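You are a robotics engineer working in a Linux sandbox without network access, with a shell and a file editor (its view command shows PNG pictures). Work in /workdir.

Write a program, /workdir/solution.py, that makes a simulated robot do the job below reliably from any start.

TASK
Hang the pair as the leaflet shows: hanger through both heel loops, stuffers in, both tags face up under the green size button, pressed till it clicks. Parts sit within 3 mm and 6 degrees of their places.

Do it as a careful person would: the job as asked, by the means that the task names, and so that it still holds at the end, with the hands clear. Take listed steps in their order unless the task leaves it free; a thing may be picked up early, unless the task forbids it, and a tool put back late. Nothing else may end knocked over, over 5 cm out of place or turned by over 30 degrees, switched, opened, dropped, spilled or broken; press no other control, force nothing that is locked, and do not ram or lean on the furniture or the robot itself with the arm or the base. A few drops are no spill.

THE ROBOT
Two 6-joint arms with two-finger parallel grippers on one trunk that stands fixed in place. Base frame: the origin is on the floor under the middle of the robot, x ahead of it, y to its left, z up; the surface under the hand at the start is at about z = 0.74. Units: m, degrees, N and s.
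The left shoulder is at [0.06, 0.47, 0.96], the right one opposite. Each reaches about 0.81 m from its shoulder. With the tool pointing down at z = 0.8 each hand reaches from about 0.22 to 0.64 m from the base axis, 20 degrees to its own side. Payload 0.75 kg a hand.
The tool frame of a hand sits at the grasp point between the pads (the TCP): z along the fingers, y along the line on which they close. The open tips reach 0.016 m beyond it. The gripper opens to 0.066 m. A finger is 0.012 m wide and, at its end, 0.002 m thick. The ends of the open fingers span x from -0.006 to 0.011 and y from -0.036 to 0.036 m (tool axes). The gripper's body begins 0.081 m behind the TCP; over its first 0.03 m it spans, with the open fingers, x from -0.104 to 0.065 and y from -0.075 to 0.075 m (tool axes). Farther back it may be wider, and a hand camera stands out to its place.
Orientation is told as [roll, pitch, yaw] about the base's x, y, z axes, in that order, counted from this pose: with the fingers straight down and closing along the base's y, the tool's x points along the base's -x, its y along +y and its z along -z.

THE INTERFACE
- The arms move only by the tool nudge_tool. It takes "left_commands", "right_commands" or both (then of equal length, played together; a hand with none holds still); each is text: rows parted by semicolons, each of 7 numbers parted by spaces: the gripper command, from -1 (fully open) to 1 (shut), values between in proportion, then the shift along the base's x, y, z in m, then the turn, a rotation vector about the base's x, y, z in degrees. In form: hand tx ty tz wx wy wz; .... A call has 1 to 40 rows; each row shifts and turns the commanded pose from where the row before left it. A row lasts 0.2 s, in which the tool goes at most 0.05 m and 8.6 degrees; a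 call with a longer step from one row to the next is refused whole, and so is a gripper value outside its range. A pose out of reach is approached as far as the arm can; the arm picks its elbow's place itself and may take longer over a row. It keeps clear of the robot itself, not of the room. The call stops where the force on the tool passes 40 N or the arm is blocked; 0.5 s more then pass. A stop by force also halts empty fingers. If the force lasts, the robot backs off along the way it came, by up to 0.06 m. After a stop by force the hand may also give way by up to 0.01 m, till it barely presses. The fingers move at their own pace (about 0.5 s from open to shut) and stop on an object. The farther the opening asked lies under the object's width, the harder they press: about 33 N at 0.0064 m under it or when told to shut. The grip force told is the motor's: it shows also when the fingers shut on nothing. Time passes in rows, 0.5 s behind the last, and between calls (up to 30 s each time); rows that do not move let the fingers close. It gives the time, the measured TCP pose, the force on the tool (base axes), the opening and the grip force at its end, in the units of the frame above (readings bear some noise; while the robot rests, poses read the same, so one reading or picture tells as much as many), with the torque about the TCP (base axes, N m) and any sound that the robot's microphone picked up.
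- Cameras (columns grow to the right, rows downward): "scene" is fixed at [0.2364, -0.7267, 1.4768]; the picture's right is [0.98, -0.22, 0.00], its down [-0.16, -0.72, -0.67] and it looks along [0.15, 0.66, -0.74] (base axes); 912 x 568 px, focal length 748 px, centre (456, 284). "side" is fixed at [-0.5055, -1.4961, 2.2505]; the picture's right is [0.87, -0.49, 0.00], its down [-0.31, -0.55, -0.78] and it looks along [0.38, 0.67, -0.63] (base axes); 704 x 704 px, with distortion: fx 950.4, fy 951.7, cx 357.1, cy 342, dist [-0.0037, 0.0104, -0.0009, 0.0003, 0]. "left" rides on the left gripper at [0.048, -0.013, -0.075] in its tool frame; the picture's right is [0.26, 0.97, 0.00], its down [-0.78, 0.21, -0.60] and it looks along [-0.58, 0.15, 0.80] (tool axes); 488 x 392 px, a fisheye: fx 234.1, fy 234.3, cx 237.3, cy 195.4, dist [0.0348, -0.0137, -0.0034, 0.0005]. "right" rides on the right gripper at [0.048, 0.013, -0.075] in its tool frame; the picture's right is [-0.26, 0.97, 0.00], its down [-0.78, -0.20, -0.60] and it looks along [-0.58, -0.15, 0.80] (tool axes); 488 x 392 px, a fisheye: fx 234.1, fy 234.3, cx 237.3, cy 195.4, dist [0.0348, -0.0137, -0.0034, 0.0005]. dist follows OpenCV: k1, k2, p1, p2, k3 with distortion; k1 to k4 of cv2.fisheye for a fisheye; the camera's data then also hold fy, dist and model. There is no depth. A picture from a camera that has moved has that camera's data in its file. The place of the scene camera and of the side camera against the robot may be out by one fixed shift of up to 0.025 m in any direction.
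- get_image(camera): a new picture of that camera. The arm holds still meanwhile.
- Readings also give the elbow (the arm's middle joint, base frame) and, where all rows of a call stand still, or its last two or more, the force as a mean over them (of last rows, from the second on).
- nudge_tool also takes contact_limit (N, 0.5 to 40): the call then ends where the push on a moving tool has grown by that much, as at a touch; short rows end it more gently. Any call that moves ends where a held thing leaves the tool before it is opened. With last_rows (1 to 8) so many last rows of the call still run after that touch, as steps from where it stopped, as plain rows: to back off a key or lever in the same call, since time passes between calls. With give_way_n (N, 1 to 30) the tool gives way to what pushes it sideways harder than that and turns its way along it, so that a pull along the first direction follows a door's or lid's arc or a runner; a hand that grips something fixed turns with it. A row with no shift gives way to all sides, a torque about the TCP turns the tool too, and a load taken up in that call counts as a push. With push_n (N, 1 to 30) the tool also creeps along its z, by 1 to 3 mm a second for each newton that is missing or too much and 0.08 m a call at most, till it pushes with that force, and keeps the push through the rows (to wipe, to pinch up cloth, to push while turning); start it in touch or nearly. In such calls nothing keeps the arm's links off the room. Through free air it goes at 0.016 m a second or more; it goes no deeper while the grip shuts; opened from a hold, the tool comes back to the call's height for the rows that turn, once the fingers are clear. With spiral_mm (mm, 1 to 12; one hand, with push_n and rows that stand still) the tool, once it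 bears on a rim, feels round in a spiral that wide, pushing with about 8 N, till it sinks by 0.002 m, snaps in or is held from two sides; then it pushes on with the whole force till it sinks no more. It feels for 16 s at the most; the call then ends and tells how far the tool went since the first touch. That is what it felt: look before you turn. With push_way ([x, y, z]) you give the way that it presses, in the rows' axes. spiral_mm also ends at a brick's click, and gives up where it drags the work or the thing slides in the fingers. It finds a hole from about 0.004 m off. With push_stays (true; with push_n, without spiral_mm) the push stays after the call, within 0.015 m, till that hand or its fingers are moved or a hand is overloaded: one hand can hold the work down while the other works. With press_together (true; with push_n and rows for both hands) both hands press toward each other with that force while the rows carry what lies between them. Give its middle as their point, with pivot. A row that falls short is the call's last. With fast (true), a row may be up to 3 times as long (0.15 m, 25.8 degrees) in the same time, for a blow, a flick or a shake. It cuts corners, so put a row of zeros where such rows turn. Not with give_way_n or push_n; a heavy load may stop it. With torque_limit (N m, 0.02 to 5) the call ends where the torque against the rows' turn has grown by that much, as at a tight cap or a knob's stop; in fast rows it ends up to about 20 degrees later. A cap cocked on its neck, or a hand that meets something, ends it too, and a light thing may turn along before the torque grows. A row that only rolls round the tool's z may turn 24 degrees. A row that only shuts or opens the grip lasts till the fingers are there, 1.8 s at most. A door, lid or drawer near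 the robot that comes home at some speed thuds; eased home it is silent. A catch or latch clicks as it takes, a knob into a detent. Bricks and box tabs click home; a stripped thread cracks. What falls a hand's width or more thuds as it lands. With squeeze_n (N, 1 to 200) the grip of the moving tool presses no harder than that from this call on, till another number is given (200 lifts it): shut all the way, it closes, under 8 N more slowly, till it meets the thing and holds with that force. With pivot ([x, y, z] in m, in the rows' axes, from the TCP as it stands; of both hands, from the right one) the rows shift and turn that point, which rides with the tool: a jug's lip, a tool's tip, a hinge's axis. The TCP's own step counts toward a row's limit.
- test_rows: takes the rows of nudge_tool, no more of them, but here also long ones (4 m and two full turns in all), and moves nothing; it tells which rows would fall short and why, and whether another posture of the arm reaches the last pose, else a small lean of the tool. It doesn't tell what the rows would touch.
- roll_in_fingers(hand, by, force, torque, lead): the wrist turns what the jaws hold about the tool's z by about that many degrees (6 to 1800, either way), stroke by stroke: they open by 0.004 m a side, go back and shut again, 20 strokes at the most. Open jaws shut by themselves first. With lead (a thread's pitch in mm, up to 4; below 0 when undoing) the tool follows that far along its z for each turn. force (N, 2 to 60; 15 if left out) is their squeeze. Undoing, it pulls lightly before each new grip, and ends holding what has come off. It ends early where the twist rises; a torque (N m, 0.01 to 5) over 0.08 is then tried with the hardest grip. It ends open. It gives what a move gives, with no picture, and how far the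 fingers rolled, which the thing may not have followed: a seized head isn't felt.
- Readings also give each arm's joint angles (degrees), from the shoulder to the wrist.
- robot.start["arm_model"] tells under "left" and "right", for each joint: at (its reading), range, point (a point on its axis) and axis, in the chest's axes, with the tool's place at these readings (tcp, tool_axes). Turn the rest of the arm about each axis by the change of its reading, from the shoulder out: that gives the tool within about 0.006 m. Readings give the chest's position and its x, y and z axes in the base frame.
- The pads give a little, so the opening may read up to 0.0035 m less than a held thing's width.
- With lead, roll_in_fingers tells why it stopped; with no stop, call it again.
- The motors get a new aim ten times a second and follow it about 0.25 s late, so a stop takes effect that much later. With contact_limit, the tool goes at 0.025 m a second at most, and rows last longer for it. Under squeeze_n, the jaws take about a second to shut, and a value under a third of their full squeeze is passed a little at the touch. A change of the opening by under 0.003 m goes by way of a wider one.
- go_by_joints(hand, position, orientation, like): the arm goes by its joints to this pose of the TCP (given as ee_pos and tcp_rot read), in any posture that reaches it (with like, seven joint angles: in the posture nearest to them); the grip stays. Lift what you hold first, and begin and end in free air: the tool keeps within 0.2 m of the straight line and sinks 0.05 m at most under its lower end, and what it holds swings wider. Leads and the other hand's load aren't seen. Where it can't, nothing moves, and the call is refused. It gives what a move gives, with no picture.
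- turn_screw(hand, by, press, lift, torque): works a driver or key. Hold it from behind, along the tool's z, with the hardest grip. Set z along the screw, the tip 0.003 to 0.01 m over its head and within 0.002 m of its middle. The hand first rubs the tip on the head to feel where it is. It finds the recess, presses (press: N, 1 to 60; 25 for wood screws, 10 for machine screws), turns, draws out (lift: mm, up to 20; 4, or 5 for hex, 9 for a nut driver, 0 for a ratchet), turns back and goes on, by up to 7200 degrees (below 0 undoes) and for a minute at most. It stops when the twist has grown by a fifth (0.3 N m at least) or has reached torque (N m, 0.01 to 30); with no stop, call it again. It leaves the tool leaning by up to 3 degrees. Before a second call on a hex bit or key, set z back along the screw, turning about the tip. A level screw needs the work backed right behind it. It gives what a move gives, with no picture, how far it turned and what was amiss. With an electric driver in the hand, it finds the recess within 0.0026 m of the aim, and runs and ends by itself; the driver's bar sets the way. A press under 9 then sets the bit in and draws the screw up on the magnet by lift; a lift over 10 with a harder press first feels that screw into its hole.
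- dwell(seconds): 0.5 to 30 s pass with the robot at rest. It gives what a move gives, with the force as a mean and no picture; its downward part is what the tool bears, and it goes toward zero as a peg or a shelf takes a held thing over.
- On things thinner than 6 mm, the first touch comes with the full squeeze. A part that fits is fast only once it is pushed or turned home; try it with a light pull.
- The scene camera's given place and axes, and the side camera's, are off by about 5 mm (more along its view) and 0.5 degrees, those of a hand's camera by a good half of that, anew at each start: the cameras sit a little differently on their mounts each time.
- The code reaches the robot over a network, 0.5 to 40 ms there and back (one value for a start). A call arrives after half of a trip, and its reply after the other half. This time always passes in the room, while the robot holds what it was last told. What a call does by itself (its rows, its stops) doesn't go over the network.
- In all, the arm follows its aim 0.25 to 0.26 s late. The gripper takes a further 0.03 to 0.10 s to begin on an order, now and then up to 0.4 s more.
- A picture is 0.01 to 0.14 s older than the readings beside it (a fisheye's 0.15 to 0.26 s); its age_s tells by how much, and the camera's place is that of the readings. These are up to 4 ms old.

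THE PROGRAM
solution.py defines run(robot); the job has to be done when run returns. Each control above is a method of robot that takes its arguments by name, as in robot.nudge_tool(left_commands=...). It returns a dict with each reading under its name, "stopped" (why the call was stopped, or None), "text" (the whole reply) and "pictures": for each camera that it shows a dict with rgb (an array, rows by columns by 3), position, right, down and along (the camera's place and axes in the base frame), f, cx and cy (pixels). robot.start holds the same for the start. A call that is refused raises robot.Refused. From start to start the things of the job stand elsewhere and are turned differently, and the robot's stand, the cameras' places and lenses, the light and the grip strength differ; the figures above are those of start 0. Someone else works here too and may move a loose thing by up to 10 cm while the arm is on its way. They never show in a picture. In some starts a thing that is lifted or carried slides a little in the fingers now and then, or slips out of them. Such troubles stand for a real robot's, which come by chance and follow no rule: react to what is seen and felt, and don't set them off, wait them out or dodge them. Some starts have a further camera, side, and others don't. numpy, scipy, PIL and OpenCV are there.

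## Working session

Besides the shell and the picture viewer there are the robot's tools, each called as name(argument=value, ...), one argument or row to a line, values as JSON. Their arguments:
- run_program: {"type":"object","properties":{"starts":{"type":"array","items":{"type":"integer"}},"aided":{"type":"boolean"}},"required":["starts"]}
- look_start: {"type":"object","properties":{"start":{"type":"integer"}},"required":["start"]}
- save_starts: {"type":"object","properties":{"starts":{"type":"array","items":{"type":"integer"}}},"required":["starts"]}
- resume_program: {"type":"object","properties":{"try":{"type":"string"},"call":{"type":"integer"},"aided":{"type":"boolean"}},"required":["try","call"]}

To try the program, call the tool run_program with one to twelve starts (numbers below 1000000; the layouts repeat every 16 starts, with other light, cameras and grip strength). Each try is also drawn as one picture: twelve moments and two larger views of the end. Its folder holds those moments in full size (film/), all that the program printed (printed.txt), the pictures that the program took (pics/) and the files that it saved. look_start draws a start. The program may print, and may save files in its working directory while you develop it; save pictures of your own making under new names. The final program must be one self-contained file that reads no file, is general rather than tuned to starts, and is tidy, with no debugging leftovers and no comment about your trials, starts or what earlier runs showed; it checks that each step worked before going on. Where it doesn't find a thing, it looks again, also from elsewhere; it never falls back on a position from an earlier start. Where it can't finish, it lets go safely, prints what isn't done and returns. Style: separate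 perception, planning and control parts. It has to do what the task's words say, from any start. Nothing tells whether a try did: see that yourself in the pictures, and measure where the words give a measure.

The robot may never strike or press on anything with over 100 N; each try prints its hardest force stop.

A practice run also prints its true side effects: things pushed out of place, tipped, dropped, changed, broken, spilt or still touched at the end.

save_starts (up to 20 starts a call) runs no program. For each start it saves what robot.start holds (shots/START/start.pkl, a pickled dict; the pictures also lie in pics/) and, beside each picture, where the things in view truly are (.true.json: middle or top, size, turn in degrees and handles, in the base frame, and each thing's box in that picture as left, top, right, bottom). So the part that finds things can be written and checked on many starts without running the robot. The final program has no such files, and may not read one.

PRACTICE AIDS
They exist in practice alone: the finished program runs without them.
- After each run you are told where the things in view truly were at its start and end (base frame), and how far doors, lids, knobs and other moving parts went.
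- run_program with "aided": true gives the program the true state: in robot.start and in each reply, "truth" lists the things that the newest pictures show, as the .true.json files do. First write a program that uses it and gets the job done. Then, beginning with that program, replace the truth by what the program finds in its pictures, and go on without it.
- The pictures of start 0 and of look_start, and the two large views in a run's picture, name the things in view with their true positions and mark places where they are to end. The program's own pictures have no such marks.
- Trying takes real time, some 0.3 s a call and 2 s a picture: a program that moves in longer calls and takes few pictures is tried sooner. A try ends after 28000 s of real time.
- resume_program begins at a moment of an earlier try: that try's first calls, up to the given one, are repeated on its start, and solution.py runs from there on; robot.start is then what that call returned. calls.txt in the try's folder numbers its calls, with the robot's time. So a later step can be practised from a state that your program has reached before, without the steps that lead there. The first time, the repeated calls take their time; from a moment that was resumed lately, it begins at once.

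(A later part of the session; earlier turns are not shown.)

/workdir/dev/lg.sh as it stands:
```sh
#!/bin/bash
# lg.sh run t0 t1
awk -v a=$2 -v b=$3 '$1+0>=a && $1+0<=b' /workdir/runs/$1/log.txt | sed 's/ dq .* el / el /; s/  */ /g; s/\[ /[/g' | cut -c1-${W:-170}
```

View /workdir/runs/037_start1045/film.png

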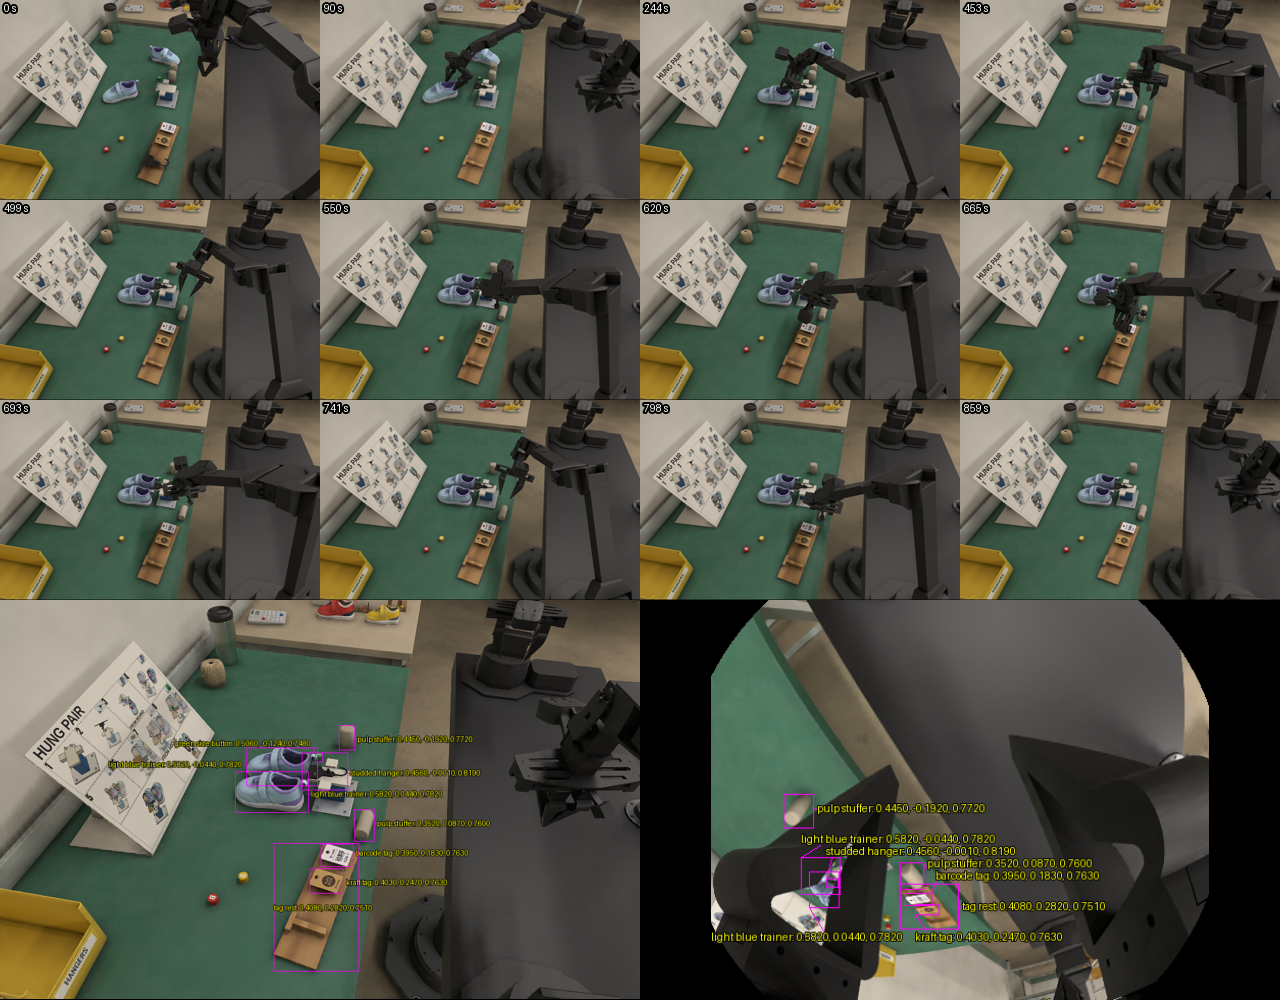

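```bash
cd /workdir; dev/lg.sh 037_start1045 385 480 | cut -c1-230
```

```text
 385.3 mv l n8 46.2mm err [0.3 0.9 0.7] [0.1 -0.1 0. ] el 59 F [8.1, -9.6, -1.3]
 385.3 pic 102 call 279 left 0.1s *stu:0.47/26/1 han:0.55/105/1 lef:0.43/247/2 rig:0.60/146/8
 385.3 in hand [0.11 0.04 0.74] [-0.24 -0.42 -0.37] gap 29.4
 385.3 steered [0.79 1.22 0.45] [-0.36 -0.07 -0.25]
 386.7 mv l n1 7.3mm err [-0.8 0.4 -0.7] [-0.1 0.2 0.1] el 59 F [5.2, -5.9, -0.3]
 388.0 mv l n1 1.0mm err [-0.4 0.4 -1.8] [0.1 0.1 -0.1] el 59 F [1.2, -1.2, -1.2]
 389.4 mv l n1 1.6mm err [-0.9 0.1 -0.5] [-0.1 0.2 0.2] el 60 F [1.7, -2.1, -2.2]
 390.7 mv l n1 1.1mm err [0.1 -0.3 0.1] [-0.2 0. 0. ] el 60 F [2.4, -2.3, -1.9]
 390.7 pic 103 call 284 left 0.1s *stu:0.33/15/0 han:0.56/113/3 lef:0.42/258/3 rig:0.55/138/3
 390.7 in hand [0.07 -0. 0.79] [-0.27 -0.39 -0.37] gap 29.4
 390.7 brought stuffer 2.9 mm 0.1 0.7 deg [-0.36 0.21 2.89] el 60
 394.4 mv l n4 29.2mm err [0.6 -1.2 -1.3] [0.1 0.2 -0.2] el 58 F [4.5, -6.7, -1.9]
 394.4 pic 104 call 288 left 0.1s han:0.55/64/0 lef:0.46/208/1 rig:0.55/165/3 *stu:0.52/35/1
 394.4 PLACED stuffer 2.3 mm 0.3 0.4 deg [1.61 1.71 -0.32]
 394.4 pic 105 call 289 scene 0.2s res:0.54/260/1 lef:0.61/260/1 rig:0.69/66/0 jig:0.73/213/0 han:0.63/81/0 kra:0.60/149/0 bar:0.67/137/0 stu:-0.23/6/0! red:0.57/25/0 yel
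 394.4 CARRY stuffer left final tip [0. 0. 52.] lean 45c roll 0 cost 8.0 from [551. 37. 763.] 179 to [553. 39. 763.] 179 call 289
 397.0 mv l n4 21.4mm err [0.6 -0.2 1. ] [-0.1 0.2 -0.1] el 56 F [-10.7, 13.3, -3.5]
 397.0 pic 106 call 291 left 0.1s han:0.58/26/5 lef:0.41/178/3 rig:0.60/156/3 *stu:0.49/36/1
 399.4 mv l n6 32.4mm err [0.9 0.9 1. ] [0. -0.1 0. ] el 57 F [12.0, -13.8, -0.8]
 399.4 pic 107 call 293 left 0.1s han:0.60/97/3 lef:0.45/211/3 rig:0.57/160/2 *stu:0.57/40/0
 399.4 steered [1.32 -0.28 1.48] [-0.26 -0.13 0.7 ]
 401.5 mv l n4 22.0mm err [-0.9 1. -3.3] [0.3 0.4 -0.2] el 58 F [-1.0, 0.4, -3.7]
 402.8 mv l n1 2.9mm err [0.2 1. -1.3] [0.1 -0.1 0.1] el 58 F [11.9, -15.0, -3.6]
 404.1 mv l n1 2.1mm err [0.4 -0.1 3.4] [-0.1 -0.1 -0.1] el 59 F [-8.1, 10.9, -2.5]
 405.4 mv l n1 3.5mm err [-0.6 -0.1 1.9] [-0.3 -0.1 -0. ] el 59 F [2.6, -2.7, -1.4]
 407.5 mv l n1 1.5mm err [-2.1 1.4 -4.5] [0.2 0.2 -0.1] el 60 F [-0.5, 3.3, -0.4]
 408.8 mv l n1 4.0mm err [-0.2 0.1 -0.4] [-0. -0. -0.] el 60 F [10.5, -13.9, -1.0]
 408.8 pic 108 call 301 left 0.2s han:0.52/110/2 lef:0.43/260/1 rig:0.56/116/3 *stu:-0.08/44/0!!
 408.8 steered [0.06 0.51 -0.19] [-0.83 -0.93 -0.67]
 410.7 shut 12 gap 29.8 10.0
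 410.7 pic 109 call 303 left 0.1s *stu:0.29/38/1 han:0.55/124/4 lef:0.46/260/3 rig:0.55/133/2
 410.7 in hand [-0.53 -0.08 0.46] [-0.82 1.09 0.72] gap 29.8
 412.1 mv l n1 3.8mm err [0. 0.9 -0.2] [0.1 0. -0.1] el 60 F [0.0, -1.6, -2.0]
 413.6 mv l n1 0.6mm err [0.1 -0.3 0.9] [0.2 0.1 -0. ] el 60 F [-6.8, 8.4, -0.4]
 413.6 pic 110 call 306 left 0.1s *stu:-0.17/12/0! han:0.57/117/1 lef:0.43/231/2 rig:0.56/136/1
 413.6 in hand [-0.53 -0.1 0.44] [-0.86 1.1 0.74] gap 29.8
 414.6 shut 12 gap 29.8 9.9
 414.6 REFIND False
 414.6 brought stuffer 19.4 mm 2.2 57.3 deg [-43.35 -0.58 25.09] el 60
 417.3 mv l n3 25.0mm err [0. 0.4 -2.3] [0.2 0.1 0.3] el 59 F [12.2, -15.9, -2.6]
 417.3 pic 111 call 309 left 0.2s *stu:0.39/25/3 han:0.58/95/0 lef:0.49/184/3 rig:0.56/166/1
 417.3 in hand [12.08 0.96 26.76] [1.01 -56.15 2.02] gap 29.8
 424.5 mv l n25 99.1mm err [-4. 2.6 -6. ] [0.4 0.8 -0.4] el 25 F [1.2, -1.0, -1.1]
 424.5 pic 112 call 312 left 0.3s *stu:0.29/110/4 res:0.57/195/8 han:0.63/234/21 jig:0.54/260/4 lef:-0.24/5/0! rig:0.50/78/2 bar:0.73/222/3 kra:0.56/195/1
 424.5 in hand [13.39 0.51 22.44] [0.9 -49.73 0.29] gap 29.8
 424.5 BRINGFAIL the stuffer sits too crooked in the fingers
 424.5 SETBACK stuffer : the stuffer sits too crooked in the fingers
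 424.5 UNLOAD stuffer
 425.7 shut 12 gap 29.8 9.8
 428.2 mv l n2 16.9mm err [-2. 1.1 -8.9] [0.6 0.9 -0.1] el 23 F [8.3, -5.4, 0.1]
 428.2 pic 113 call 316 left 0.2s *stu:0.27/111/3 res:0.51/260/1 han:0.69/198/6 jig:0.58/260/4 rig:0.49/76/2 bar:0.51/212/2 kra:0.57/193/1
 428.2 in hand [13.13 0.19 20.99] [0.56 -47.78 -0.8 ] gap 29.8
 433.9 mv l n18 125.5mm err [-1.5 0.2 -0. ] [0. 0.1 0.2] el 83 F [4.1, -5.4, -0.2]
 433.9 pic 114 call 319 left 0.3s *stu:0.30/113/5 res:0.32/146/3 jig:0.69/101/1 lef:0.65/213/7 bar:0.71/230/1 stu:0.63/60/0
 433.9 in hand [12.71 -0.14 20.54] [0.39 -47.34 -1.72] gap 29.8
 436.1 mv l n4 20.8mm err [-0.1 -1.4 -0.7] [0.1 0.2 0.2] el 83 F [7.8, -9.3, 0.5]
 436.1 pic 115 call 321 left 0.2s *stu:0.28/115/3 res:0.29/106/2 jig:0.66/116/3 lef:0.63/172/4 bar:0.66/227/2 stu:0.69/40/0
 436.1 in hand [12.49 -0.37 20.16] [0.23 -46.9 -2.34] gap 29.8
 436.1 steered [-0.81 -0.89 -0.77] [0.75 0.39 0.79]
 437.6 mv l n1 1.3mm err [-0.5 0.3 0.1] [0.1 0.1 0.2] el 83 F [3.6, -4.8, -2.0]
 437.6 pic 116 call 323 left 0.2s *stu:0.29/114/2 res:0.26/148/6! jig:0.67/104/5 lef:0.65/178/6 bar:0.66/230/5 stu:0.63/32/1
 437.6 in hand [12.33 -0.59 19.83] [-0.02 -46.55 -3.01] gap 29.8
 437.6 brought stuffer 3.7 mm 0.9 1.0 deg [-0.21 0.54 3.67] el 83
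 440.4 mv l n3 22.3mm err [-0.9 0.8 -0.3] [0. 0.1 0.1] el 83 F [0.7, -3.0, -1.2]
 440.4 pic 117 call 326 left 0.2s res:0.36/148/2 jig:0.68/154/2 han:0.74/33/1 lef:0.66/218/3 bar:0.74/229/0 stu:0.65/60/1 *stu:0.13/112/2!!
 440.4 pic 118 call 327 left 0.1s res:0.37/147/1 jig:0.66/157/1 han:0.72/32/1 lef:0.65/219/2 bar:0.73/229/0 stu:0.65/60/0
 440.4 pic 119 call 328 scene 0.2s res:0.54/260/1 lef:0.63/260/1 rig:0.56/218/0 jig:0.70/158/0 han:0.54/86/0 kra:0.58/148/0 bar:0.66/137/0 stu:0.63/24/0 red:0.57/25/0 yel
 440.4 pic 120 call 329 side 0.2s res:0.56/146/1 rig:0.63/260/0 lef:0.61/260/1 jig:0.72/260/1 han:0.65/178/2 stu:0.53/69/1 bar:0.61/79/0 kra:0.57/37/0 gre:0.49/38/0 yel:0
 440.4 discover stuffer ['left', 'scene', 'side'] True [358. 73. 740.] 75 tilt 0
 452.6 mv l n5 40.0mm err [-0.5 0.8 -0.7] [0.1 0. -0.2] el 80 F [0.2, 0.5, -2.6]
 452.6 pic 121 call 331 scene 0.2s res:0.52/260/1 lef:0.63/260/1 rig:0.58/218/0 jig:0.68/197/0 han:0.62/140/1 kra:0.59/148/0 bar:0.66/137/0 stu:0.11/55/0! stu:-0.16/13/0!
 452.6 CARRY stuffer left final tip [0. 0. 52.] lean 35b roll 0 cost 6.9 from [358. 73. 740.] 75 to [555. 37. 763.] 178 call 331
 461.6 mv l n32 25.1mm err [-0.8 -0.9 1.1] [-0.3 0.2 -0.2] el 100 F [6.3, -2.9, -1.4]
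 461.6 pic 122 call 334 left 0.2s res:0.45/89/1 jig:0.65/260/1 han:0.72/197/1 lef:0.54/94/2 bar:0.74/197/0 kra:0.53/94/0 *stu:0.14/89/4!
 461.6 pic 123 call 335 scene 0.2s res:0.48/260/2 lef:0.62/260/1 rig:0.56/217/0 jig:0.66/48/0 han:0.50/56/0 kra:0.60/148/0 bar:0.65/126/0 stu:0.20/21/0! stu:0.64/26/0 red
 461.6 pic 124 call 336 side 0.3s res:0.56/139/0 rig:0.62/260/0 lef:0.60/260/0 jig:0.72/260/1 han:0.66/179/2 stu:0.53/69/1 stu:0.36/61/4 bar:0.65/102/0 kra:0.59/59/0 gre:
 464.2 mv l n4 20.8mm err [-1.8 0. 1.2] [0.1 0.2 -0.2] el 99 F [-10.3, 6.5, -0.9]
 464.2 pic 125 call 338 left 0.1s res:0.48/72/1 jig:0.66/260/1 han:0.77/138/0 lef:0.55/59/0 bar:0.73/220/0 kra:0.53/23/0 *stu:0.10/101/6!!
 464.2 pic 126 call 339 scene 0.3s res:0.47/260/1 lef:0.62/260/1 rig:0.56/211/0 jig:0.61/19/0 han:0.48/50/0 kra:0.60/148/0 bar:0.65/110/0 stu:0.09/18/0! stu:0.67/35/0 red
 464.2 pic 127 call 340 side 0.3s res:0.60/134/0 rig:0.62/260/0 lef:0.60/260/0 jig:0.72/260/0 han:0.65/181/2 stu:0.53/69/0 stu:0.37/61/3 bar:0.62/78/0 kra:0.60/48/0 gre:0
 464.2 pic 128 call 341 left 0.1s res:0.50/70/0 jig:0.63/260/1 han:0.71/137/1 lef:0.52/60/0 bar:0.74/220/1 kra:0.51/24/0
 464.2 pic 129 call 342 scene 0.3s res:0.47/260/2 lef:0.62/260/1 rig:0.57/214/0 jig:0.61/19/0 han:0.48/50/0 kra:0.60/149/0 bar:0.65/110/0 stu:0.67/35/0 red:0.57/25/0 yel:
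 464.2 pic 130 call 343 side 0.3s res:0.58/138/0 rig:0.61/260/0 lef:0.60/260/0 jig:0.71/260/0 han:0.65/179/2 stu:0.54/69/1 bar:0.62/78/0 kra:0.61/48/0 gre:0.50/38/0 yel:0
 464.2 discover stuffer ['left', 'scene', 'side'] True [357. 73. 740.] 74 tilt 0
 464.2 SETBACK stuffer : the hand's camera does not make out the stuffer
 476.4 mv l n5 40.0mm err [-1. -0.7 -0.7] [-0. 0.1 -0.2] el 97 F [-7.6, 4.9, -2.2]
 476.4 pic 131 call 345 scene 0.2s res:0.48/260/1 lef:0.62/260/1 rig:0.58/192/0 jig:0.64/49/0 han:0.42/27/0 kra:0.61/148/0 bar:0.67/137/0 stu:0.18/35/0! stu:-0.30/3/0! re
 476.4 CARRY stuffer left final tip [0. 0. 52.] lean 31c roll -8 cost 7.5 from [357. 73. 740.] 74 to [554. 37. 763.] -2 call 345
```

```bash
cd /workdir; cat src/80_job.py
```

```text
# ======================================================================================
# Control: the job
# ======================================================================================

@dataclass
class Handling:
    """How a kind of part is handled; in newtons, millimetres and degrees."""
    squeeze: float
    spot: tuple             # the spot of the part whose place counts
    size: float             # turns count as they show this far from the spot
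    drop: float = 0.0       # the height over its place at which it is let go
    slack: float = 1.0      # how much higher or lower will do
    tolerance: float = 1.0  # how exactly it is led in
    accuracy: float = 1.2   # how exactly it is held before it is let go
    limit: float = 2.4      # how exactly it has to lie then
    lean: float = 0.0       # how far it is tipped back on its way in, so that a toe does not drag


HANDLING = {HANGER: Handling(25, (0, 0, 0), 30, slack=2),
            BUTTON: Handling(25, (0, 0, 0), 20),
            STUFFER: Handling(12, (0, 0, 15), 30, drop=3.4, slack=1.5, tolerance=1.5, accuracy=0.9, limit=2.2),
            **dict.fromkeys(SHOES, Handling(25, (40, 0, 55), 50, drop=1, tolerance=1.5, accuracy=1.1, limit=1.8,
                                            lean=3)),
            **dict.fromkeys(TAGS, Handling(12, (0, 0, 0), 25, drop=0.5, slack=5))}


class Job:
    """Works through the leaflet, looking after every move."""

    MOST_TRIES, MOST_CORRECTIONS = 16, 3
    WIDER_LIMIT, ASKED_LIMIT, WIDEST_LIMIT = 2.5, 3, 7

    def __init__(self, robot):
        self.robot, self.scene = robot, Scene(robot.start)
        self.arms = {hand: Arm(robot, self.scene, hand) for hand in HANDS}
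        self.fixed_cameras = [name for name in self.scene.cameras if name not in HANDS]
        self.steps = leaflet_steps()
        self.planner = Planner(self.scene, self.steps)
        self.grasp = self.origin = self.hand_origin = None
        self.has_dropped = False

    # ---- looking ----

    def look(self, camera, *watched):
        picture = Picture(self.robot.get_image(camera=camera)["pictures"][camera])
        return self.scene.take_in(camera, picture, watched)

    def audit(self, camera, *watched, trusted=False):
        """Takes a picture.  A loose thing that seems gone from its place, or a watched one that shows
        badly and is not trusted, is checked with the fixed cameras, and looked for anew unless they
        show it there."""
        sightings = self.look(camera, *watched)
        doubted = [thing for thing, sighting in sightings.items() if self.planner.is_loose(thing)
                   and (sighting.refuted or thing in watched and not (trusted or sighting.good or sighting.hidden))]
        others = [other for other in self.fixed_cameras if other != camera]
        for other in others:
            second = self.look(other) if doubted else {}
            doubted = [thing for thing in doubted if thing not in second or not second[thing].good]
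        self.discover(doubted, others + [camera])
        return sightings

    def missing(self):
        """The things that are not found, but for those that lie on such a one."""
        return [thing for thing in self.scene.things
                if not thing.found and (thing.parent is None or thing.parent.found)]

    def discover(self, things, cameras):
        for thing in things:
            if self.scene.discover(thing, cameras) and thing.kind in SHOES:
                for camera in cameras:
                    self.weigh_side(camera, thing)

    def weigh_side(self, camera, shoe):
        if not any(step.thing for step in self.steps if step.kind in SHOES):
            self.scene.weigh_side(camera, shoe)

    def survey(self):
        """Finds the things on a rough map of the table, which aligns the cameras for a true one."""
        cameras = self.fixed_cameras + list(HANDS)
        for camera in cameras:
            self.scene.take_in(camera, Picture(self.robot.start["pictures"][camera]))
        self.scene.map_table(cameras)
        self.discover(self.missing(), cameras)
        self.scene.table = TableMap()
        self.scene.map_table(cameras)
        for arm in self.arms.values():
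            arm.hold_still()
        self.look_round()
        self.scene.map_table(self.fixed_cameras)

    def look_round(self):
        """Clears the fixed cameras' view and looks in their pictures for what is missing."""
        for arm in self.arms.values():
            self.park(arm)
        for camera in self.fixed_cameras:
            self.look(camera)
        self.discover(self.missing(), self.fixed_cameras)

    def inspect(self):
        """Looks whether a part that fell has struck others, and finds those anew."""
        self.has_dropped = False
        self.look_round()
        parts = [thing for thing in self.scene.things if thing.found and thing.kind in GRASPS]
        looks = [self.look(camera, *parts) for camera in self.fixed_cameras]
        self.discover([part for part in parts if any(sightings[part].refuted for sightings in looks)
                       and not any(sightings[part].good for sightings in looks)], self.fixed_cameras)

    def look_over(self, spot):
        """Brings a hand's camera over a spot of the table, if one gets there, and looks for what is
        missing.  Returns that camera or None."""
        for hand in HANDS if spot[1] > 0 else HANDS[::-1]:
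            arm = self.arms[hand]
            pose = lookout_pose(arm.tool, spot)
            if pose is not None and spot[0] > DECK_EDGE and free_path(self.scene, arm.tool, pose) is not None:
                self.give_way_to(arm)
                arm.travel(pose)
                self.audit(hand)
                self.discover(self.missing(), [hand])
                self.scene.map_table([hand])
                return hand
        return None

    def search(self, thing):
        """Looks for a thing from ever more places, first where it was last seen."""
        last = thing.middle[:2]
        spots = [np.array([x, y]) for x in (0.3, 0.55) for y in (0.0, -0.3, 0.3, -0.55, 0.55)]
        thing.sought = True
        self.look_round()
        for spot in [last] + sorted(spots, key=lambda spot: np.linalg.norm(spot - last)):
            if not thing.found:
                self.look_over(spot)

    def find_missing(self, step):
        """Seeks what a step needs, and once whatever else is missing, as it may be in the way."""
        for thing in self.missing():
            needed = any(part.kind in (JIG, step.kind) for part in [thing] + self.scene.riders(thing))
            if not thing.found and (needed or not thing.sought):
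                self.search(thing)

    # ---- moving ----

    def is_parked(self, arm):
        return arm.distance_to(parking_pose(arm.tool)) < 0.04

    def park(self, arm):
        if not self.is_parked(arm):
            arm.travel(parking_pose(arm.tool))

    def give_way_to(self, arm):
        for other in self.arms.values():
            if other is not arm:
                self.park(other)

    def steer(self, arm, aim, tolerance, check, focus=ON_FINGERTIPS):
        """Moves and looks in turns until the tool is at the pose that aim() gives."""
        for patience in (1, 1.15, 1.3, 1.6, 2, 2.5):
            is_free = arm.reach(aim(), 0.8 * patience * tolerance, focus)
            check()
            if arm.distance_to(aim(), focus) < patience * tolerance:
                return
            if not is_free:
                break
        raise Setback("the %s hand does not get to its place" % arm.hand)

    # ---- picking ----

    def pick(self, arm, thing, grasp):
        kind, planned = thing.kind, {other: other.pose for other in self.scene.things if other.found}
        seen = []

        def aim(height):
            return lambda: raised(thing.pose @ grasp.pose, height)

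        def check():
            seen.append(self.audit(arm.hand, thing, trusted=any(seen))[thing].good)
            for other, pose in planned.items():
                distance, turn, tilt = Goal(None, pose).miss(other)
                if not other.found or distance > 0.02 or max(turn, tilt) > 15 * DEG:
                    raise Surprise("the %s has moved" % other.name)

        above = apply(thing.pose, kind.hull)[:, 2].max() - apply(thing.pose @ grasp.pose, FINGERTIP)[2]
        arm.grip = 1 - 2 * grasp.opening / FULL_GAP
        arm.travel(aim(above + 0.04)())
        thing.loosen(0.2 * thing.leeway() * (thing.parent is None))
        check()
        if not any(seen):
            arm.reach(aim(above + 0.02)(), 3 * MM)
            check()
        if not any(seen):
            self.find_fallen(arm, thing, thing.jolted())
            raise Setback("the hand's camera does not make out the %s" % thing.name)
        if kind in SHOES:
            self.weigh_side(arm.hand, thing)
            if thing.kind is not kind:
                raise Surprise("this is the other shoe")
        elif thing.may_be_reversed and (kind is BUTTON or kind is STUFFER and thing.has_toppled):
            if self.scene.weigh_ends(arm.hand, thing):
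                raise Surprise("the %s lies the other way round" % thing.name)
        self.steer(arm, aim(min(above, 0.022) + 8 * MM), 1.8 * MM, check)
        self.steer(arm, aim(0), 1.2 * MM, check)
        if grasp.on_surface:
            arm.push_down(6)
        arm.shut(HANDLING[kind].squeeze)
        arm.held_gap = arm.tool.gap
        if abs(arm.tool.gap - grasp.width + 1.5 * MM) > 2.6 * MM + 0.08 * grasp.width:
            arm.open_to(grasp.opening)
            raise Setback("the grip on the %s is amiss" % thing.name)
        self.grasp, self.origin, self.hand_origin = grasp, Goal(thing.parent, thing.local), arm.tool.pose
        thing.attach(arm.tool)
        thing.loosen(0.1 * thing.leeway())
        self.check_load(arm, thing)

    def check_load(self, arm, thing):
        """Measures how the part now sits in the fingers."""
        thing.loosen(0.003 * thing.leeway())
        if not arm.has_lost_its_load():
            sighting = self.look(arm.hand, thing)[thing]
            if sighting.good:
                return
            arm.shut(HANDLING[thing.kind].squeeze)
        if arm.has_lost_its_load() or not self.scene.refind_load(arm.tool, sighting.fit.merit) and sighting.refuted:
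            raise Slip("the %s has slipped" % thing.name)

    # ---- placing ----

    def aim_on_the_way(self, thing, goal, shift):
        """Where the tool must be for a held part to be at a shift of a goal's approach."""
        return goal.off(shift) @ frame((0, 0, 0), rot_y(-HANDLING[thing.kind].lean * DEG)) @ inverse(thing.local)

    def bring(self, arm, thing, goal, check):
        """Leads a held part in by its approach and down to its place."""
        handling = HANDLING[thing.kind]
        focus = Focus(apply(thing.local, np.array(handling.spot) * MM), handling.size * MM)
        tolerance, accuracy = np.array((handling.tolerance, handling.accuracy) if goal.base else (2, 2)) * MM
        leg = goal.leg_of(thing)
        if leg is None:
            arm.rise(0.025)
            check()
            arm.travel(self.aim_on_the_way(thing, goal, goal.approach[0]))
            check()
            slide, turn, tilt = Goal(arm.tool, inverse(self.grasp.pose)).miss(thing)
            has_slid = slide > 4 * MM or max(turn, tilt) > 5 * DEG
            if has_slid and np.isinf(self.planner.placing_cost(thing, goal.track())).any():
                raise Slip("the %s sits too crooked in the fingers" % thing.name)
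        for shift in goal.approach[leg or 1:]:
            self.steer(arm, lambda: self.aim_on_the_way(thing, goal, shift), tolerance, check, focus)
        arm.reach(goal.off(handling.drop * MM * UP) @ inverse(thing.local), 0.7 * accuracy, focus, tries=4, learn=False)
        check()

    def back_out(self, arm, thing, goal):
        """Leads a part that is on its way in back along that way."""
        for shift in goal.approach[goal.leg_of(thing) or 0:0:-1]:
            way = goal.base.pose[:3, :3] @ (shift - goal.shift_of(thing))
            arm.reach(shifted(arm.tool.pose, way), 2 * MM, tries=3)

    def put(self, arm, thing, goal):
        """Brings a part to its place, anew until it sits well.  A stuffer does not follow a shoe that it nudges."""
        handling, hanger = HANDLING[thing.kind], self.scene.one(HANGER)
        presses, touched = thing.kind is BUTTON and goal.base, hanger if thing.kind in SHOES else goal.base
        if thing.kind is STUFFER and goal.base:
            goal = goal.fixed_to(self.scene.one(JIG))

        def check():
            if goal.base and thing is not hanger:
                self.scene.jostle(touched)
            self.check_load(arm, thing)

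        for allowed in ((handling.accuracy if goal.base else 3) + np.array([0, 0.2, 0.5, 0.8, 1.2])) * MM:
            try:
                self.bring(arm, thing, goal, check)
                offset = goal.offset(thing) - handling.drop * MM * UP
                if presses:
                    self.press(arm, thing, offset)
                elif np.linalg.norm(offset[:2]) < allowed and abs(offset[2]) < allowed + handling.slack * MM:
                    return
            except Slip:
                raise
            except Setback:
                arm.shut(handling.squeeze)
                check()
            if presses and self.scene.latched:
                return self.square_up(arm, hanger)
        raise Setback("the %s does not go home" % thing.name)

    def press(self, arm, thing, offset):
        """Presses the button, if it sits on the stud, ever harder until it has clicked."""
        for force in range(8, 33, 6) if offset[2] < 10 * MM or self.scene.latched else ():
            arm.push_down(force)
            if self.scene.latched:
                break
        arm.push_down(0)
        self.check_load(arm, thing)

    def square_up(self, arm, hanger):
        """Turns the hanger, by the button on its stud, to the middle of its play on the pins."""
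        for _ in range(6):
            self.scene.jostle(hanger)
            self.look(arm.hand, hanger)
            turn = yaw_of(inverse(self.scene.one(JIG).pose) @ hanger.pose)
            if abs(turn) < DEG:
                break
            turn_back = hanger.pose @ flat(0, 0, 0, -turn) @ inverse(hanger.pose)
            arm.reach(turn_back @ arm.tool.pose, 0, tries=1, learn=False)

    def let_go(self, arm, thing, goal, opening):
        arm.open_to(opening)
        thing.settle(goal.base, goal.local)
        arm.rise(apply(thing.pose, thing.kind.hull)[:, 2].max() - apply(arm.tool.pose, FINGERTIP)[2] + 0.02)
        sighting = self.look(arm.hand, thing)[thing]
        if not sighting.good and not sighting.hidden:
            self.find_fallen(arm, thing, thing.jolted())

    def carry_out(self, carry, step):
        arm, thing, goal = self.arms[carry.tool.hand], carry.thing, carry.goal
        self.give_way_to(arm)
        self.pick(arm, thing, carry.grasp)
        step.thing = None
        for other in self.steps:
            if other.kind is thing.kind and goal.base is None:
                self.back_out(arm, thing, other.planned_goal(self.scene))
        if thing.kind is BUTTON:
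            self.scene.latched = False
        self.put(arm, thing, goal)
        self.let_go(arm, thing, goal, carry.grasp.opening)

    # ---- setbacks ----

    def find_fallen(self, arm, thing, leads):
        """Looks for a part that has not stayed where it was, first at these leads."""
        self.scene.lose(thing)
        thing.leads += leads
        cameras = [arm.hand] + self.fixed_cameras
        for camera in cameras:
            self.look(camera)
        self.discover([thing], cameras)

    def give_up_load(self, arm, thing, places):
        """Opens a hand that holds its part badly or not at all, and looks where that has gone."""
        leads = [(place.base, place.local) for place in places if np.linalg.norm(place.offset(thing)[:2]) < 0.04]
        arm.open_to(min(FULL_GAP, arm.tool.gap + 0.012))
        self.scene.lose(thing)
        self.has_dropped = True
        arm.rise(0.05)
        arm.open_to(0.05)
        self.find_fallen(arm, thing, leads)

    def unload(self, arm, thing, step):
        """Sets down what a hand still holds: where it is, if that is its place or where it came
        from; else on a free place; else with the hand back where it took hold."""
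        arm.shut(HANDLING[thing.kind].squeeze)
        places = [step.goal(self.scene)] * (thing.kind is step.kind) + [self.origin]
        if arm.has_lost_its_load():
            return self.give_up_load(arm, thing, places)
        fast = thing.kind is BUTTON and self.scene.latched
        goal = next((place for place in places if fast or place.miss(thing)[0] < 5 * MM), None)
        if goal is None:
            self.back_out(arm, thing, places[0])
            goal = self.planner.resting_place(thing)
            if goal is None:
                arm.rise(0.025)
                arm.travel(raised(self.hand_origin, 0.04))
                arm.reach(raised(self.hand_origin, 3 * MM), 2 * MM, tries=2, learn=False)
                return self.give_up_load(arm, thing, places)
            self.bring(arm, thing, goal, lambda: self.look(arm.hand, thing))
        self.let_go(arm, thing, goal, min(FULL_GAP, arm.tool.gap + 0.012))

    def recover(self, step):
        """Gets the hands empty and clear."""
        for arm in self.arms.values():
            for tries_left in (4, 3, 2, 1):
                try:
                    load = self.scene.load_of(arm.tool)
                    if load and tries_left > 1:
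                        self.unload(arm, load, step)
                    elif load:
                        self.give_up_load(arm, load, [step.goal(self.scene)])
                    if not self.is_parked(arm):
                        arm.rise(0.04)
                    break
                except Setback:
                    arm.hold_still()

    # ---- the steps ----

    def is_done(self, step):
        """The limit widens once a step has been corrected or later ones are under way."""
        if step.corrections == self.MOST_CORRECTIONS:
            return step.is_within(self.scene, self.WIDEST_LIMIT)
        if any(later.tries for later in self.steps[self.steps.index(step) + 1:]):
            return step.is_within(self.scene, self.ASKED_LIMIT)
        return step.is_within(self.scene, self.WIDER_LIMIT if step.corrections else HANDLING[step.kind].limit)

    def next_step(self):
        self.planner.take_stock()
        return next((step for step in self.steps if not self.is_done(step)), None)

    def advance(self, step):
        """Makes one carry toward a step."""
        if self.has_dropped:
            self.inspect()
        self.audit("scene")
        self.find_missing(step)
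        if step is not self.next_step():
            return
        things = [thing for thing in self.planner.candidates(step) if thing.found]
        carry = self.planner.next_carry(step, things) if things and self.scene.one(JIG).found else None
        if carry is None:
            step.tries += self.MOST_TRIES // 4
            for thing in things:
                self.look_over(thing.middle[:2])
                self.look_over(step.goal(self.scene).pose[:2, 3])
            raise Setback("no hand can bring the %s" % step.kind.name)
        try:
            self.carry_out(carry, step)
        except Setback as setback:
            self.planner.failures += [] if isinstance(setback, Surprise) else [carry]
            raise

    def work(self):
        """Always turns to the first step that is not done, until none is left or one will not go."""
        while True:
            step = self.next_step()
            if step is None or step.tries >= self.MOST_TRIES:
                return
            is_correction = step.is_within(self.scene, self.WIDEST_LIMIT)
            try:
                self.advance(step)
            except Setback:
                self.recover(step)
            step.tries, step.corrections = step.tries + 1, step.corrections + is_correction

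    def do(self):
        for stage in (self.survey, self.work, self.look_round):
            try:
                stage()
            except Setback:
                self.recover(self.steps[0])
        undone = [step.kind.name for step in self.steps if not step.is_within(self.scene, self.ASKED_LIMIT)]
        print("Not done: " + ", ".join(undone) if undone else "The pair is hung.")


def run(robot):
    Job(robot).do()
```

```bash
cd /workdir; cat src/50_eyes.py
```

```text
# ======================================================================================
# Perception: keeping the estimate up to date
# ======================================================================================

TABLE = flat(0, 0, TABLE_Z)


@dataclass
class Sighting:
    """A fit, with how it bears on the belief and the noise that comes on top of it."""
    fit: EdgeFit
    rows: np.ndarray
    noise: np.ndarray
    faintness: float = 0.0

    @property
    def good(self):
        return self.fit.merit + self.faintness > GOOD_MATCH and self.fit.surprise < 30

    @property
    def hidden(self):
        return self.fit.count < EdgeFit.FEWEST

    @property
    def refuted(self):
        """Whether much of the thing should show, and does not."""
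        return not self.hidden and self.fit.score + self.faintness + 1.2 / math.sqrt(self.fit.count + 1) < 0.33


class Scene:
    """All that is known of the robot and the things."""

    def __init__(self, start):
        self.belief = Belief()
        self.tools = {hand: Tool(self.belief, hand, start) for hand in HANDS}
        self.cameras = {hand: tool.camera for hand, tool in self.tools.items()}
        for name, data in start["pictures"].items():
            if name not in HANDS:
                self.cameras[name] = Frame(self.belief, Picture(data).told_pose, sigmas(14, 0.6))
        kinds = [JIG, REST, LEFT_SHOE, RIGHT_SHOE, HANGER, KRAFT_TAG, BARCODE_TAG, STUFFER, STUFFER, BUTTON]
        self.things = [Thing(self.belief, kind) for kind in kinds + OTHER_BUTTONS]
        for kind, pose in ON_REST.items():
            self.one(kind).reset(pose, sigmas((1.5, 1.5, 0.3), (0.3, 0.3, 2)), self.one(REST))
        self.table = TableMap()
        self.pictures = {}
        self.latched = False

    def listen(self, text):
        """Notes from a reply's sounds whether the button has clicked on, or has come off again."""
        for sound in re.findall(r"snap|click|pop", " ".join(re.findall(r"heard.*", text))):
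            self.latched = sound != "pop"

    def one(self, kind):
        return self.all(kind)[0]

    def all(self, kind):
        return [thing for thing in self.things if thing.kind is kind]

    def robot_bodies(self, camera):
        """The robot's own parts that may hide something from a camera, in the room's frame."""
        bodies = [(DECK, np.eye(4))]
        for hand, tool in self.tools.items():
            bodies += [(mesh, tool.pose @ pose) for mesh, pose in tool.fingers(FINGER_MASKS)]
            if hand == camera:
                bodies.append((RAIL_MASK, tool.pose))
            else:
                elbow, wrist, axes, _ = tool.linkage.chain(tool.joints.readings + tool.joints.offsets)
                limbs = [tube(np.array(ends) / MM, 50, "unknown", axes[1])
                         for ends in ((tool.linkage.shoulder - 0.12 * UP, tool.linkage.shoulder),
                                      (tool.linkage.shoulder, elbow), (elbow, wrist))]
                bodies += [(HAND, tool.pose), (Mesh(limbs), np.eye(4))]
        return bodies

    def view(self, camera, without=()):
        """What a camera should see around some things; behind them there may be more than the table."""
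        pose = self.cameras[camera].pose
        bodies = [(thing.kind.mesh, thing.pose) for thing in self.things if thing.found and thing not in without]
        view = View(self.pictures[camera], inverse(pose) @ TABLE,
                    [(mesh, inverse(pose) @ place) for mesh, place in bodies + self.robot_bodies(camera)])
        if without:
            view.is_plain = lambda points: self.table.plain[SEARCH_GRID.index(apply(pose, points))]
        return view

    def match(self, camera, view, item, mesh, roughness, leeway=0.0):
        """Fits a frame's mesh to a picture, starting from the estimate."""
        eye = self.cameras[camera]
        rows, guess = item.rows_from(eye), inverse(eye.pose) @ item.pose
        reach = np.linalg.norm(apply(guess, mesh.centre))
        noise = spread_about(frame(mesh.centre), np.repeat([0.5 * roughness + 0.001 * reach,
                                                            roughness / mesh.radius + 0.25 * DEG], 3))
        fit = best_fit(view, mesh, guess, self.belief.spread(rows) + noise + leeway, roughness)
        on_table = np.mean(np.r_[np.any(fit.outline.pairs == MATERIAL["table"], axis=1), 0])
        return Sighting(fit, rows, noise, item.kind.faintness * on_table if isinstance(item, Thing) else 0.0)

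    def accept(self, sighting):
        if sighting.good:
            self.belief.observe(sighting.rows, sighting.fit.information, sighting.fit.pull, sighting.noise)
        return sighting

    def sight(self, camera, thing, may_have_moved=False):
        """Corrects the estimate by what a camera's last picture shows of a thing."""
        view, kind = self.view(camera, [thing]), thing.kind
        steady = self.match(camera, view, thing, kind.mesh, kind.roughness)
        if may_have_moved and not steady.hidden or steady.refuted and thing.kind is not JIG:
            moved = self.match(camera, view, thing, kind.mesh, kind.roughness, thing.leeway())
            gain = moved.fit.merit - steady.fit.merit
            needed = -0.01 if steady.fit.surprise > 16 else 0.04 + 0.5 * max(0, steady.fit.merit - SURE_MATCH)
            if moved.good and gain > needed:
                thing.loosen(thing.leeway())
                return self.accept(moved)
        return self.accept(steady)

    def sight_fingers(self, hand):
        """Finds where the camera sits on its hand from the outline of the open fingers."""
        tool = self.tools[hand]
        mesh = Mesh([mesh.placed(pose) for mesh, pose in tool.fingers(FINGERS)])
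        backdrop = frame((0, 0, 0.3), rot_x(math.pi) @ rot_y(0.3))
        view = View(self.pictures[hand], backdrop, [])
        sighting = self.match(hand, view, tool, mesh, 0.15 * MM)
        if sighting.fit.merit > (GOOD_MATCH if tool.finger_fits else SURE_MATCH - 0.015 * tool.finger_looks):
            tool.finger_fits += self.accept(sighting).good
        tool.finger_looks += 1

    def take_in(self, camera, picture, watched=()):
        """Corrects the estimate by a new picture.  Returns the sighting of each thing tried;
        the watched things are those that may have moved."""
        self.pictures[camera] = picture
        if camera in HANDS:
            tool = self.tools[camera]
            if tool.finger_fits < 5 and not self.load_of(tool) and tool.gap > 0.015:
                self.sight_fingers(camera)
        into = inverse(self.cameras[camera].pose)

        def size(thing):
            """How large the thing looks; zero if it is out of the picture."""
            middle = apply(into, thing.middle)
            angle = thing.kind.mesh.radius / np.linalg.norm(middle)
            shows = middle[2] > 0 and picture.shows(picture.project(middle[None]), -angle * picture.focal[0])[0]
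            return angle * shows

        least = 0.06 if camera in HANDS else 0.0
        things = [thing for thing in self.things if thing.found and (thing in watched or size(thing) > least)]
        things.sort(key=lambda thing: (not thing.held, thing in watched, -size(thing)))
        return {thing: self.sight(camera, thing, thing in watched) for thing in things}

    def weigh_side(self, camera, shoe):
        """Adds what a picture tells of whether a shoe is the left one, and names both shoes anew."""
        view = self.view(camera, [shoe])
        left, right = (self.match(camera, view, shoe, kind.mesh, kind.roughness, 0.1 * shoe.leeway()).fit
                       for kind in SHOES)
        if max(left.merit, right.merit) > GOOD_MATCH:
            shoe.leftness += (left.score - right.score) * min(left.count, right.count)
        shoes = sorted(self.all(LEFT_SHOE) + self.all(RIGHT_SHOE), key=lambda thing: -thing.leftness)
        for thing, kind in zip(shoes, SHOES):
            thing.kind = kind

    def weigh_ends(self, camera, thing):
        """Turns a part end for end if a close picture bears that out better, and tells whether it did.
        A button that lies on its side may hide its hole, so it stays in doubt."""
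        view, kind = self.view(camera, [thing]), thing.kind
        fits = [self.match(camera, view, thing, mesh, 0.15 * MM, 0.02 * thing.leeway()).fit
                for mesh in (kind.mesh, Mesh([kind.mesh.placed(kind.reversal())]))]
        as_taken, turned_over = ((fit.score - 0.3) * fit.count for fit in fits)
        is_reversed = turned_over > as_taken + (kind is BUTTON)
        if is_reversed:
            thing.reset(thing.pose @ kind.reversal(), sigmas(2, 1))
        thing.may_be_reversed = kind is BUTTON and thing.has_toppled
        return is_reversed

    def load_of(self, tool):
        return next((thing for thing in self.things if thing.parent is tool), None)

    def riders(self, thing):
        """The things that lie on this one, directly or on each other."""
        direct = [other for other in self.things if other.parent is thing]
        return direct + [rider for other in direct for rider in self.riders(other)]

    def lose(self, thing):
        """The thing's pose is no longer known; what was held is taken to lie under the hand."""
        if thing.held:
            thing.reset(flat(*thing.pose[:2, 3], TABLE_Z, yaw_of(thing.pose)), np.zeros(6))
        if thing.found:
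            thing.leads, thing.may_be_reversed = [(thing.parent, thing.local)], True
        for lost in [thing] + self.riders(thing):
            lost.found = False

    def jostle(self, thing):
        """A thing may have been nudged, the hanger within its play, and what lies on it with it or not."""
        along, across, turn = (0.15, 0.15, 1) if thing.kind is HANGER else (0.45, 0.3, 0.3)
        sigma = sigmas((along, across, 0.02), (0.02, 0.02, turn))
        riders = [other for other in self.things if other.parent is thing]
        for rider in riders:
            rider.attach(thing.parent)
        for part in [thing] + riders:
            part.loosen(np.diag(sigma ** 2))
        for rider in riders:
            rider.attach(thing)

    def refind_load(self, tool, to_beat):
        """Looks for a held thing that has swung about the line between the fingertips."""
        thing = self.load_of(tool)
        view, pivot, local = self.view(tool.hand, [thing]), frame(FINGERTIP), thing.local
        trials = []
        for angle in np.arange(-60, 61, 10) * DEG:
            thing.local = pivot @ frame((0, 0, 0), rot_y(angle)) @ inverse(pivot) @ local
            fit = self.match(tool.hand, view, thing, thing.kind.mesh, thing.kind.roughness, 3 * thing.leeway()).fit
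            trials.append((fit.merit, tool.camera.local @ fit.pose))
        merit, best = max(trials, key=lambda trial: trial[0])
        found = merit > max(GOOD_MATCH, to_beat + 0.12)
        thing.local = best if found else local
        thing.loosen(found * thing.leeway())
        return found and self.sight(tool.hand, thing).good

    def finds_at_leads(self, thing, cameras):
        """Yields the best fit at a lost thing's leads, if it is good, as (camera, fit, None)."""
        trials = []
        for (parent, local), name in itertools.product(thing.leads, cameras):
            thing.reset(local, np.zeros(6), parent)
            leeway = thing.level_spread(sigmas((6, 6, 3), (6, 6, 10)))
            fit = self.match(name, self.view(name), thing, thing.kind.mesh, thing.kind.roughness, leeway).fit
            trials.append((fit.merit - 0.6 / math.sqrt(fit.count + 1) - 0.003 * fit.surprise, name, fit))
        merit, name, fit = max(trials, key=lambda trial: trial[0], default=(0, None, None))
        if merit > GOOD_MATCH + 0.05:
            yield name, fit, None

    def finds_on_table(self, thing, mesh, cameras):
        """Yields places on the table where a thing may be, as (camera, fit, stance)."""
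        kind, top = thing.kind, cv2.erode(np.uint8(self.table.support()), np.ones((5, 5))) > 0
        top &= self.table.plain | (not thing.leads)
        for name in cameras:
            picture, camera, view = self.pictures[name], self.cameras[name].pose, self.view(name)
            alone = View(picture, view.ground, [])
            for spot in colour_spots(picture, camera, label_materials(view, camera), kind, top)[:4]:
                least, best = GOOD_MATCH, None
                for stance, period in kind.stances()[:None if thing.leads else 1]:
                    poses = poses_at(spot, mesh, stance, period)
                    sigma = sigmas((5 + 0.15 * mesh.radius / MM,) * 2 + (1,), (0.5, 0.5, period / DEG / len(poses) / 2))
                    fit = fit_near(view, camera, mesh, kind.roughness, poses, sigma + 1e-6)
                    merit = fit.merit - 0.05 * (stance[2, 3] > 0)
                    middle = apply(camera @ fit.pose, mesh.centre)
                    if (merit > least and fit.count > 0.4 * len(alone.outline(mesh, fit.pose))
                            and top[SEARCH_GRID.index(middle)] and self.has_room(middle)):
                        least, best = merit, (name, fit, stance)
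                if best:
                    yield best

    def finds_on_things(self, thing, spot, cameras):
        """Yields places on top of other things near a spot where a thing may have fallen, likewise."""
        kind, others = thing.kind, [other for other in self.things if other.found and not other.held]
        poses = landings(kind, spot, height_map((other.kind, other.pose) for other in others))
        for name in cameras if poses else ():
            picture, camera = self.pictures[name], self.cameras[name].pose
            unlike = [other for other in others if other.kind.colours != kind.colours]
            labels = label_materials(self.view(name, unlike), camera)
            coloured = [kind.wears(labels_at(picture, labels, apply(inverse(camera) @ pose, kind.hull))).sum()
                        for pose in poses]
            likeliest = [poses[index] for index in np.argsort(coloured)[::-1][:100]]
            fit = fit_near(self.view(name), camera, kind.mesh, kind.roughness, likeliest, sigmas((8, 8, 4), (7, 7, 10)))
            if fit.merit > GOOD_MATCH + 0.08:
                yield name, fit, None

    def evidence(self, thing, mesh, cameras):
        """How far each of these cameras bears a thing's pose out; negative if it speaks against it,
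        as it does by showing the thing somewhat elsewhere."""
        sightings = [self.match(name, self.view(name), thing, mesh, thing.kind.roughness) for name in cameras]
        return [(sighting.fit.score * min(1, 16 / max(sighting.fit.surprise, 1)) + sighting.faintness - 0.25)
                * math.sqrt(sighting.fit.count) for sighting in sightings if not sighting.hidden]

    def discover(self, thing, cameras):
        """Looks for a thing at its leads, all over the table and on top of others, in the last pictures
        of these cameras; if it is found, all of them refine its pose."""
        self.lose(thing)
        parts, last = [thing] + self.riders(thing), (thing.local, np.zeros(6), thing.parent)
        mesh = Mesh([part.kind.mesh.placed(inverse(thing.pose) @ part.pose) for part in parts])
        finds = itertools.chain(self.finds_at_leads(thing, cameras), self.finds_on_table(thing, mesh, cameras),
                                self.finds_on_things(thing, thing.middle, cameras) if thing.leads else ())
        most, best = 0.0, None
        for name, fit, stance in finds:
            thing.reset(fit.pose, sigmas(3, 3), self.cameras[name])
            evidence = self.evidence(thing, mesh, cameras)
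            if sum(evidence) > most:
                most, best = sum(evidence), (name, fit, stance)
                if fit.merit > SURE_MATCH and most > 3 and min(evidence) > 0.5:
                    break
        if best is None:
            thing.reset(*last)
            return False
        first, fit, stance = best
        thing.reset(fit.pose, sigmas(3, 3), self.cameras[first])
        thing.attach(None)
        if stance is not None:
            self.set_on_table(thing, stance)
        for part in parts:
            part.found, part.sought, part.leads = True, False, []
            self.table.explain(apply(part.pose, part.kind.hull))
        for name, part in itertools.product(sorted(cameras, key=lambda name: name != first), parts):
            self.sight(name, part)
        return True

    def has_room(self, middle):
        """Whether no thing stands over or under this point."""
        for other in self.things:
            corners = other.kind.mesh.vertices[:, :2]
            inside = apply(inverse(other.pose), middle)[:2]
            if other.found and not other.held and np.all((inside > corners.min(0)) & (inside < corners.max(0))):
                return False
        return True

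    def set_on_table(self, thing, stance):
        """Takes in that the thing lies on the table in this stance."""
        twist = twist_between(thing.pose, settled(thing.pose, TABLE @ stance))
        information = np.diag([0, 0, 1, 1, 1, 0] / sigmas(0.2, 0.15) ** 2)
        thing.loosen(np.diag(sigmas(1, 0.5) ** 2))
        rows = np.kron(np.eye(2), thing.pose[:3, :3]) @ thing.rows()
        self.belief.observe(rows, information, information @ twist, np.zeros((6, 6)))

    def map_table(self, cameras):
        for name in cameras:
            pose = self.cameras[name].pose
            self.table.add(self.pictures[name], pose, label_materials(self.view(name), pose))
```

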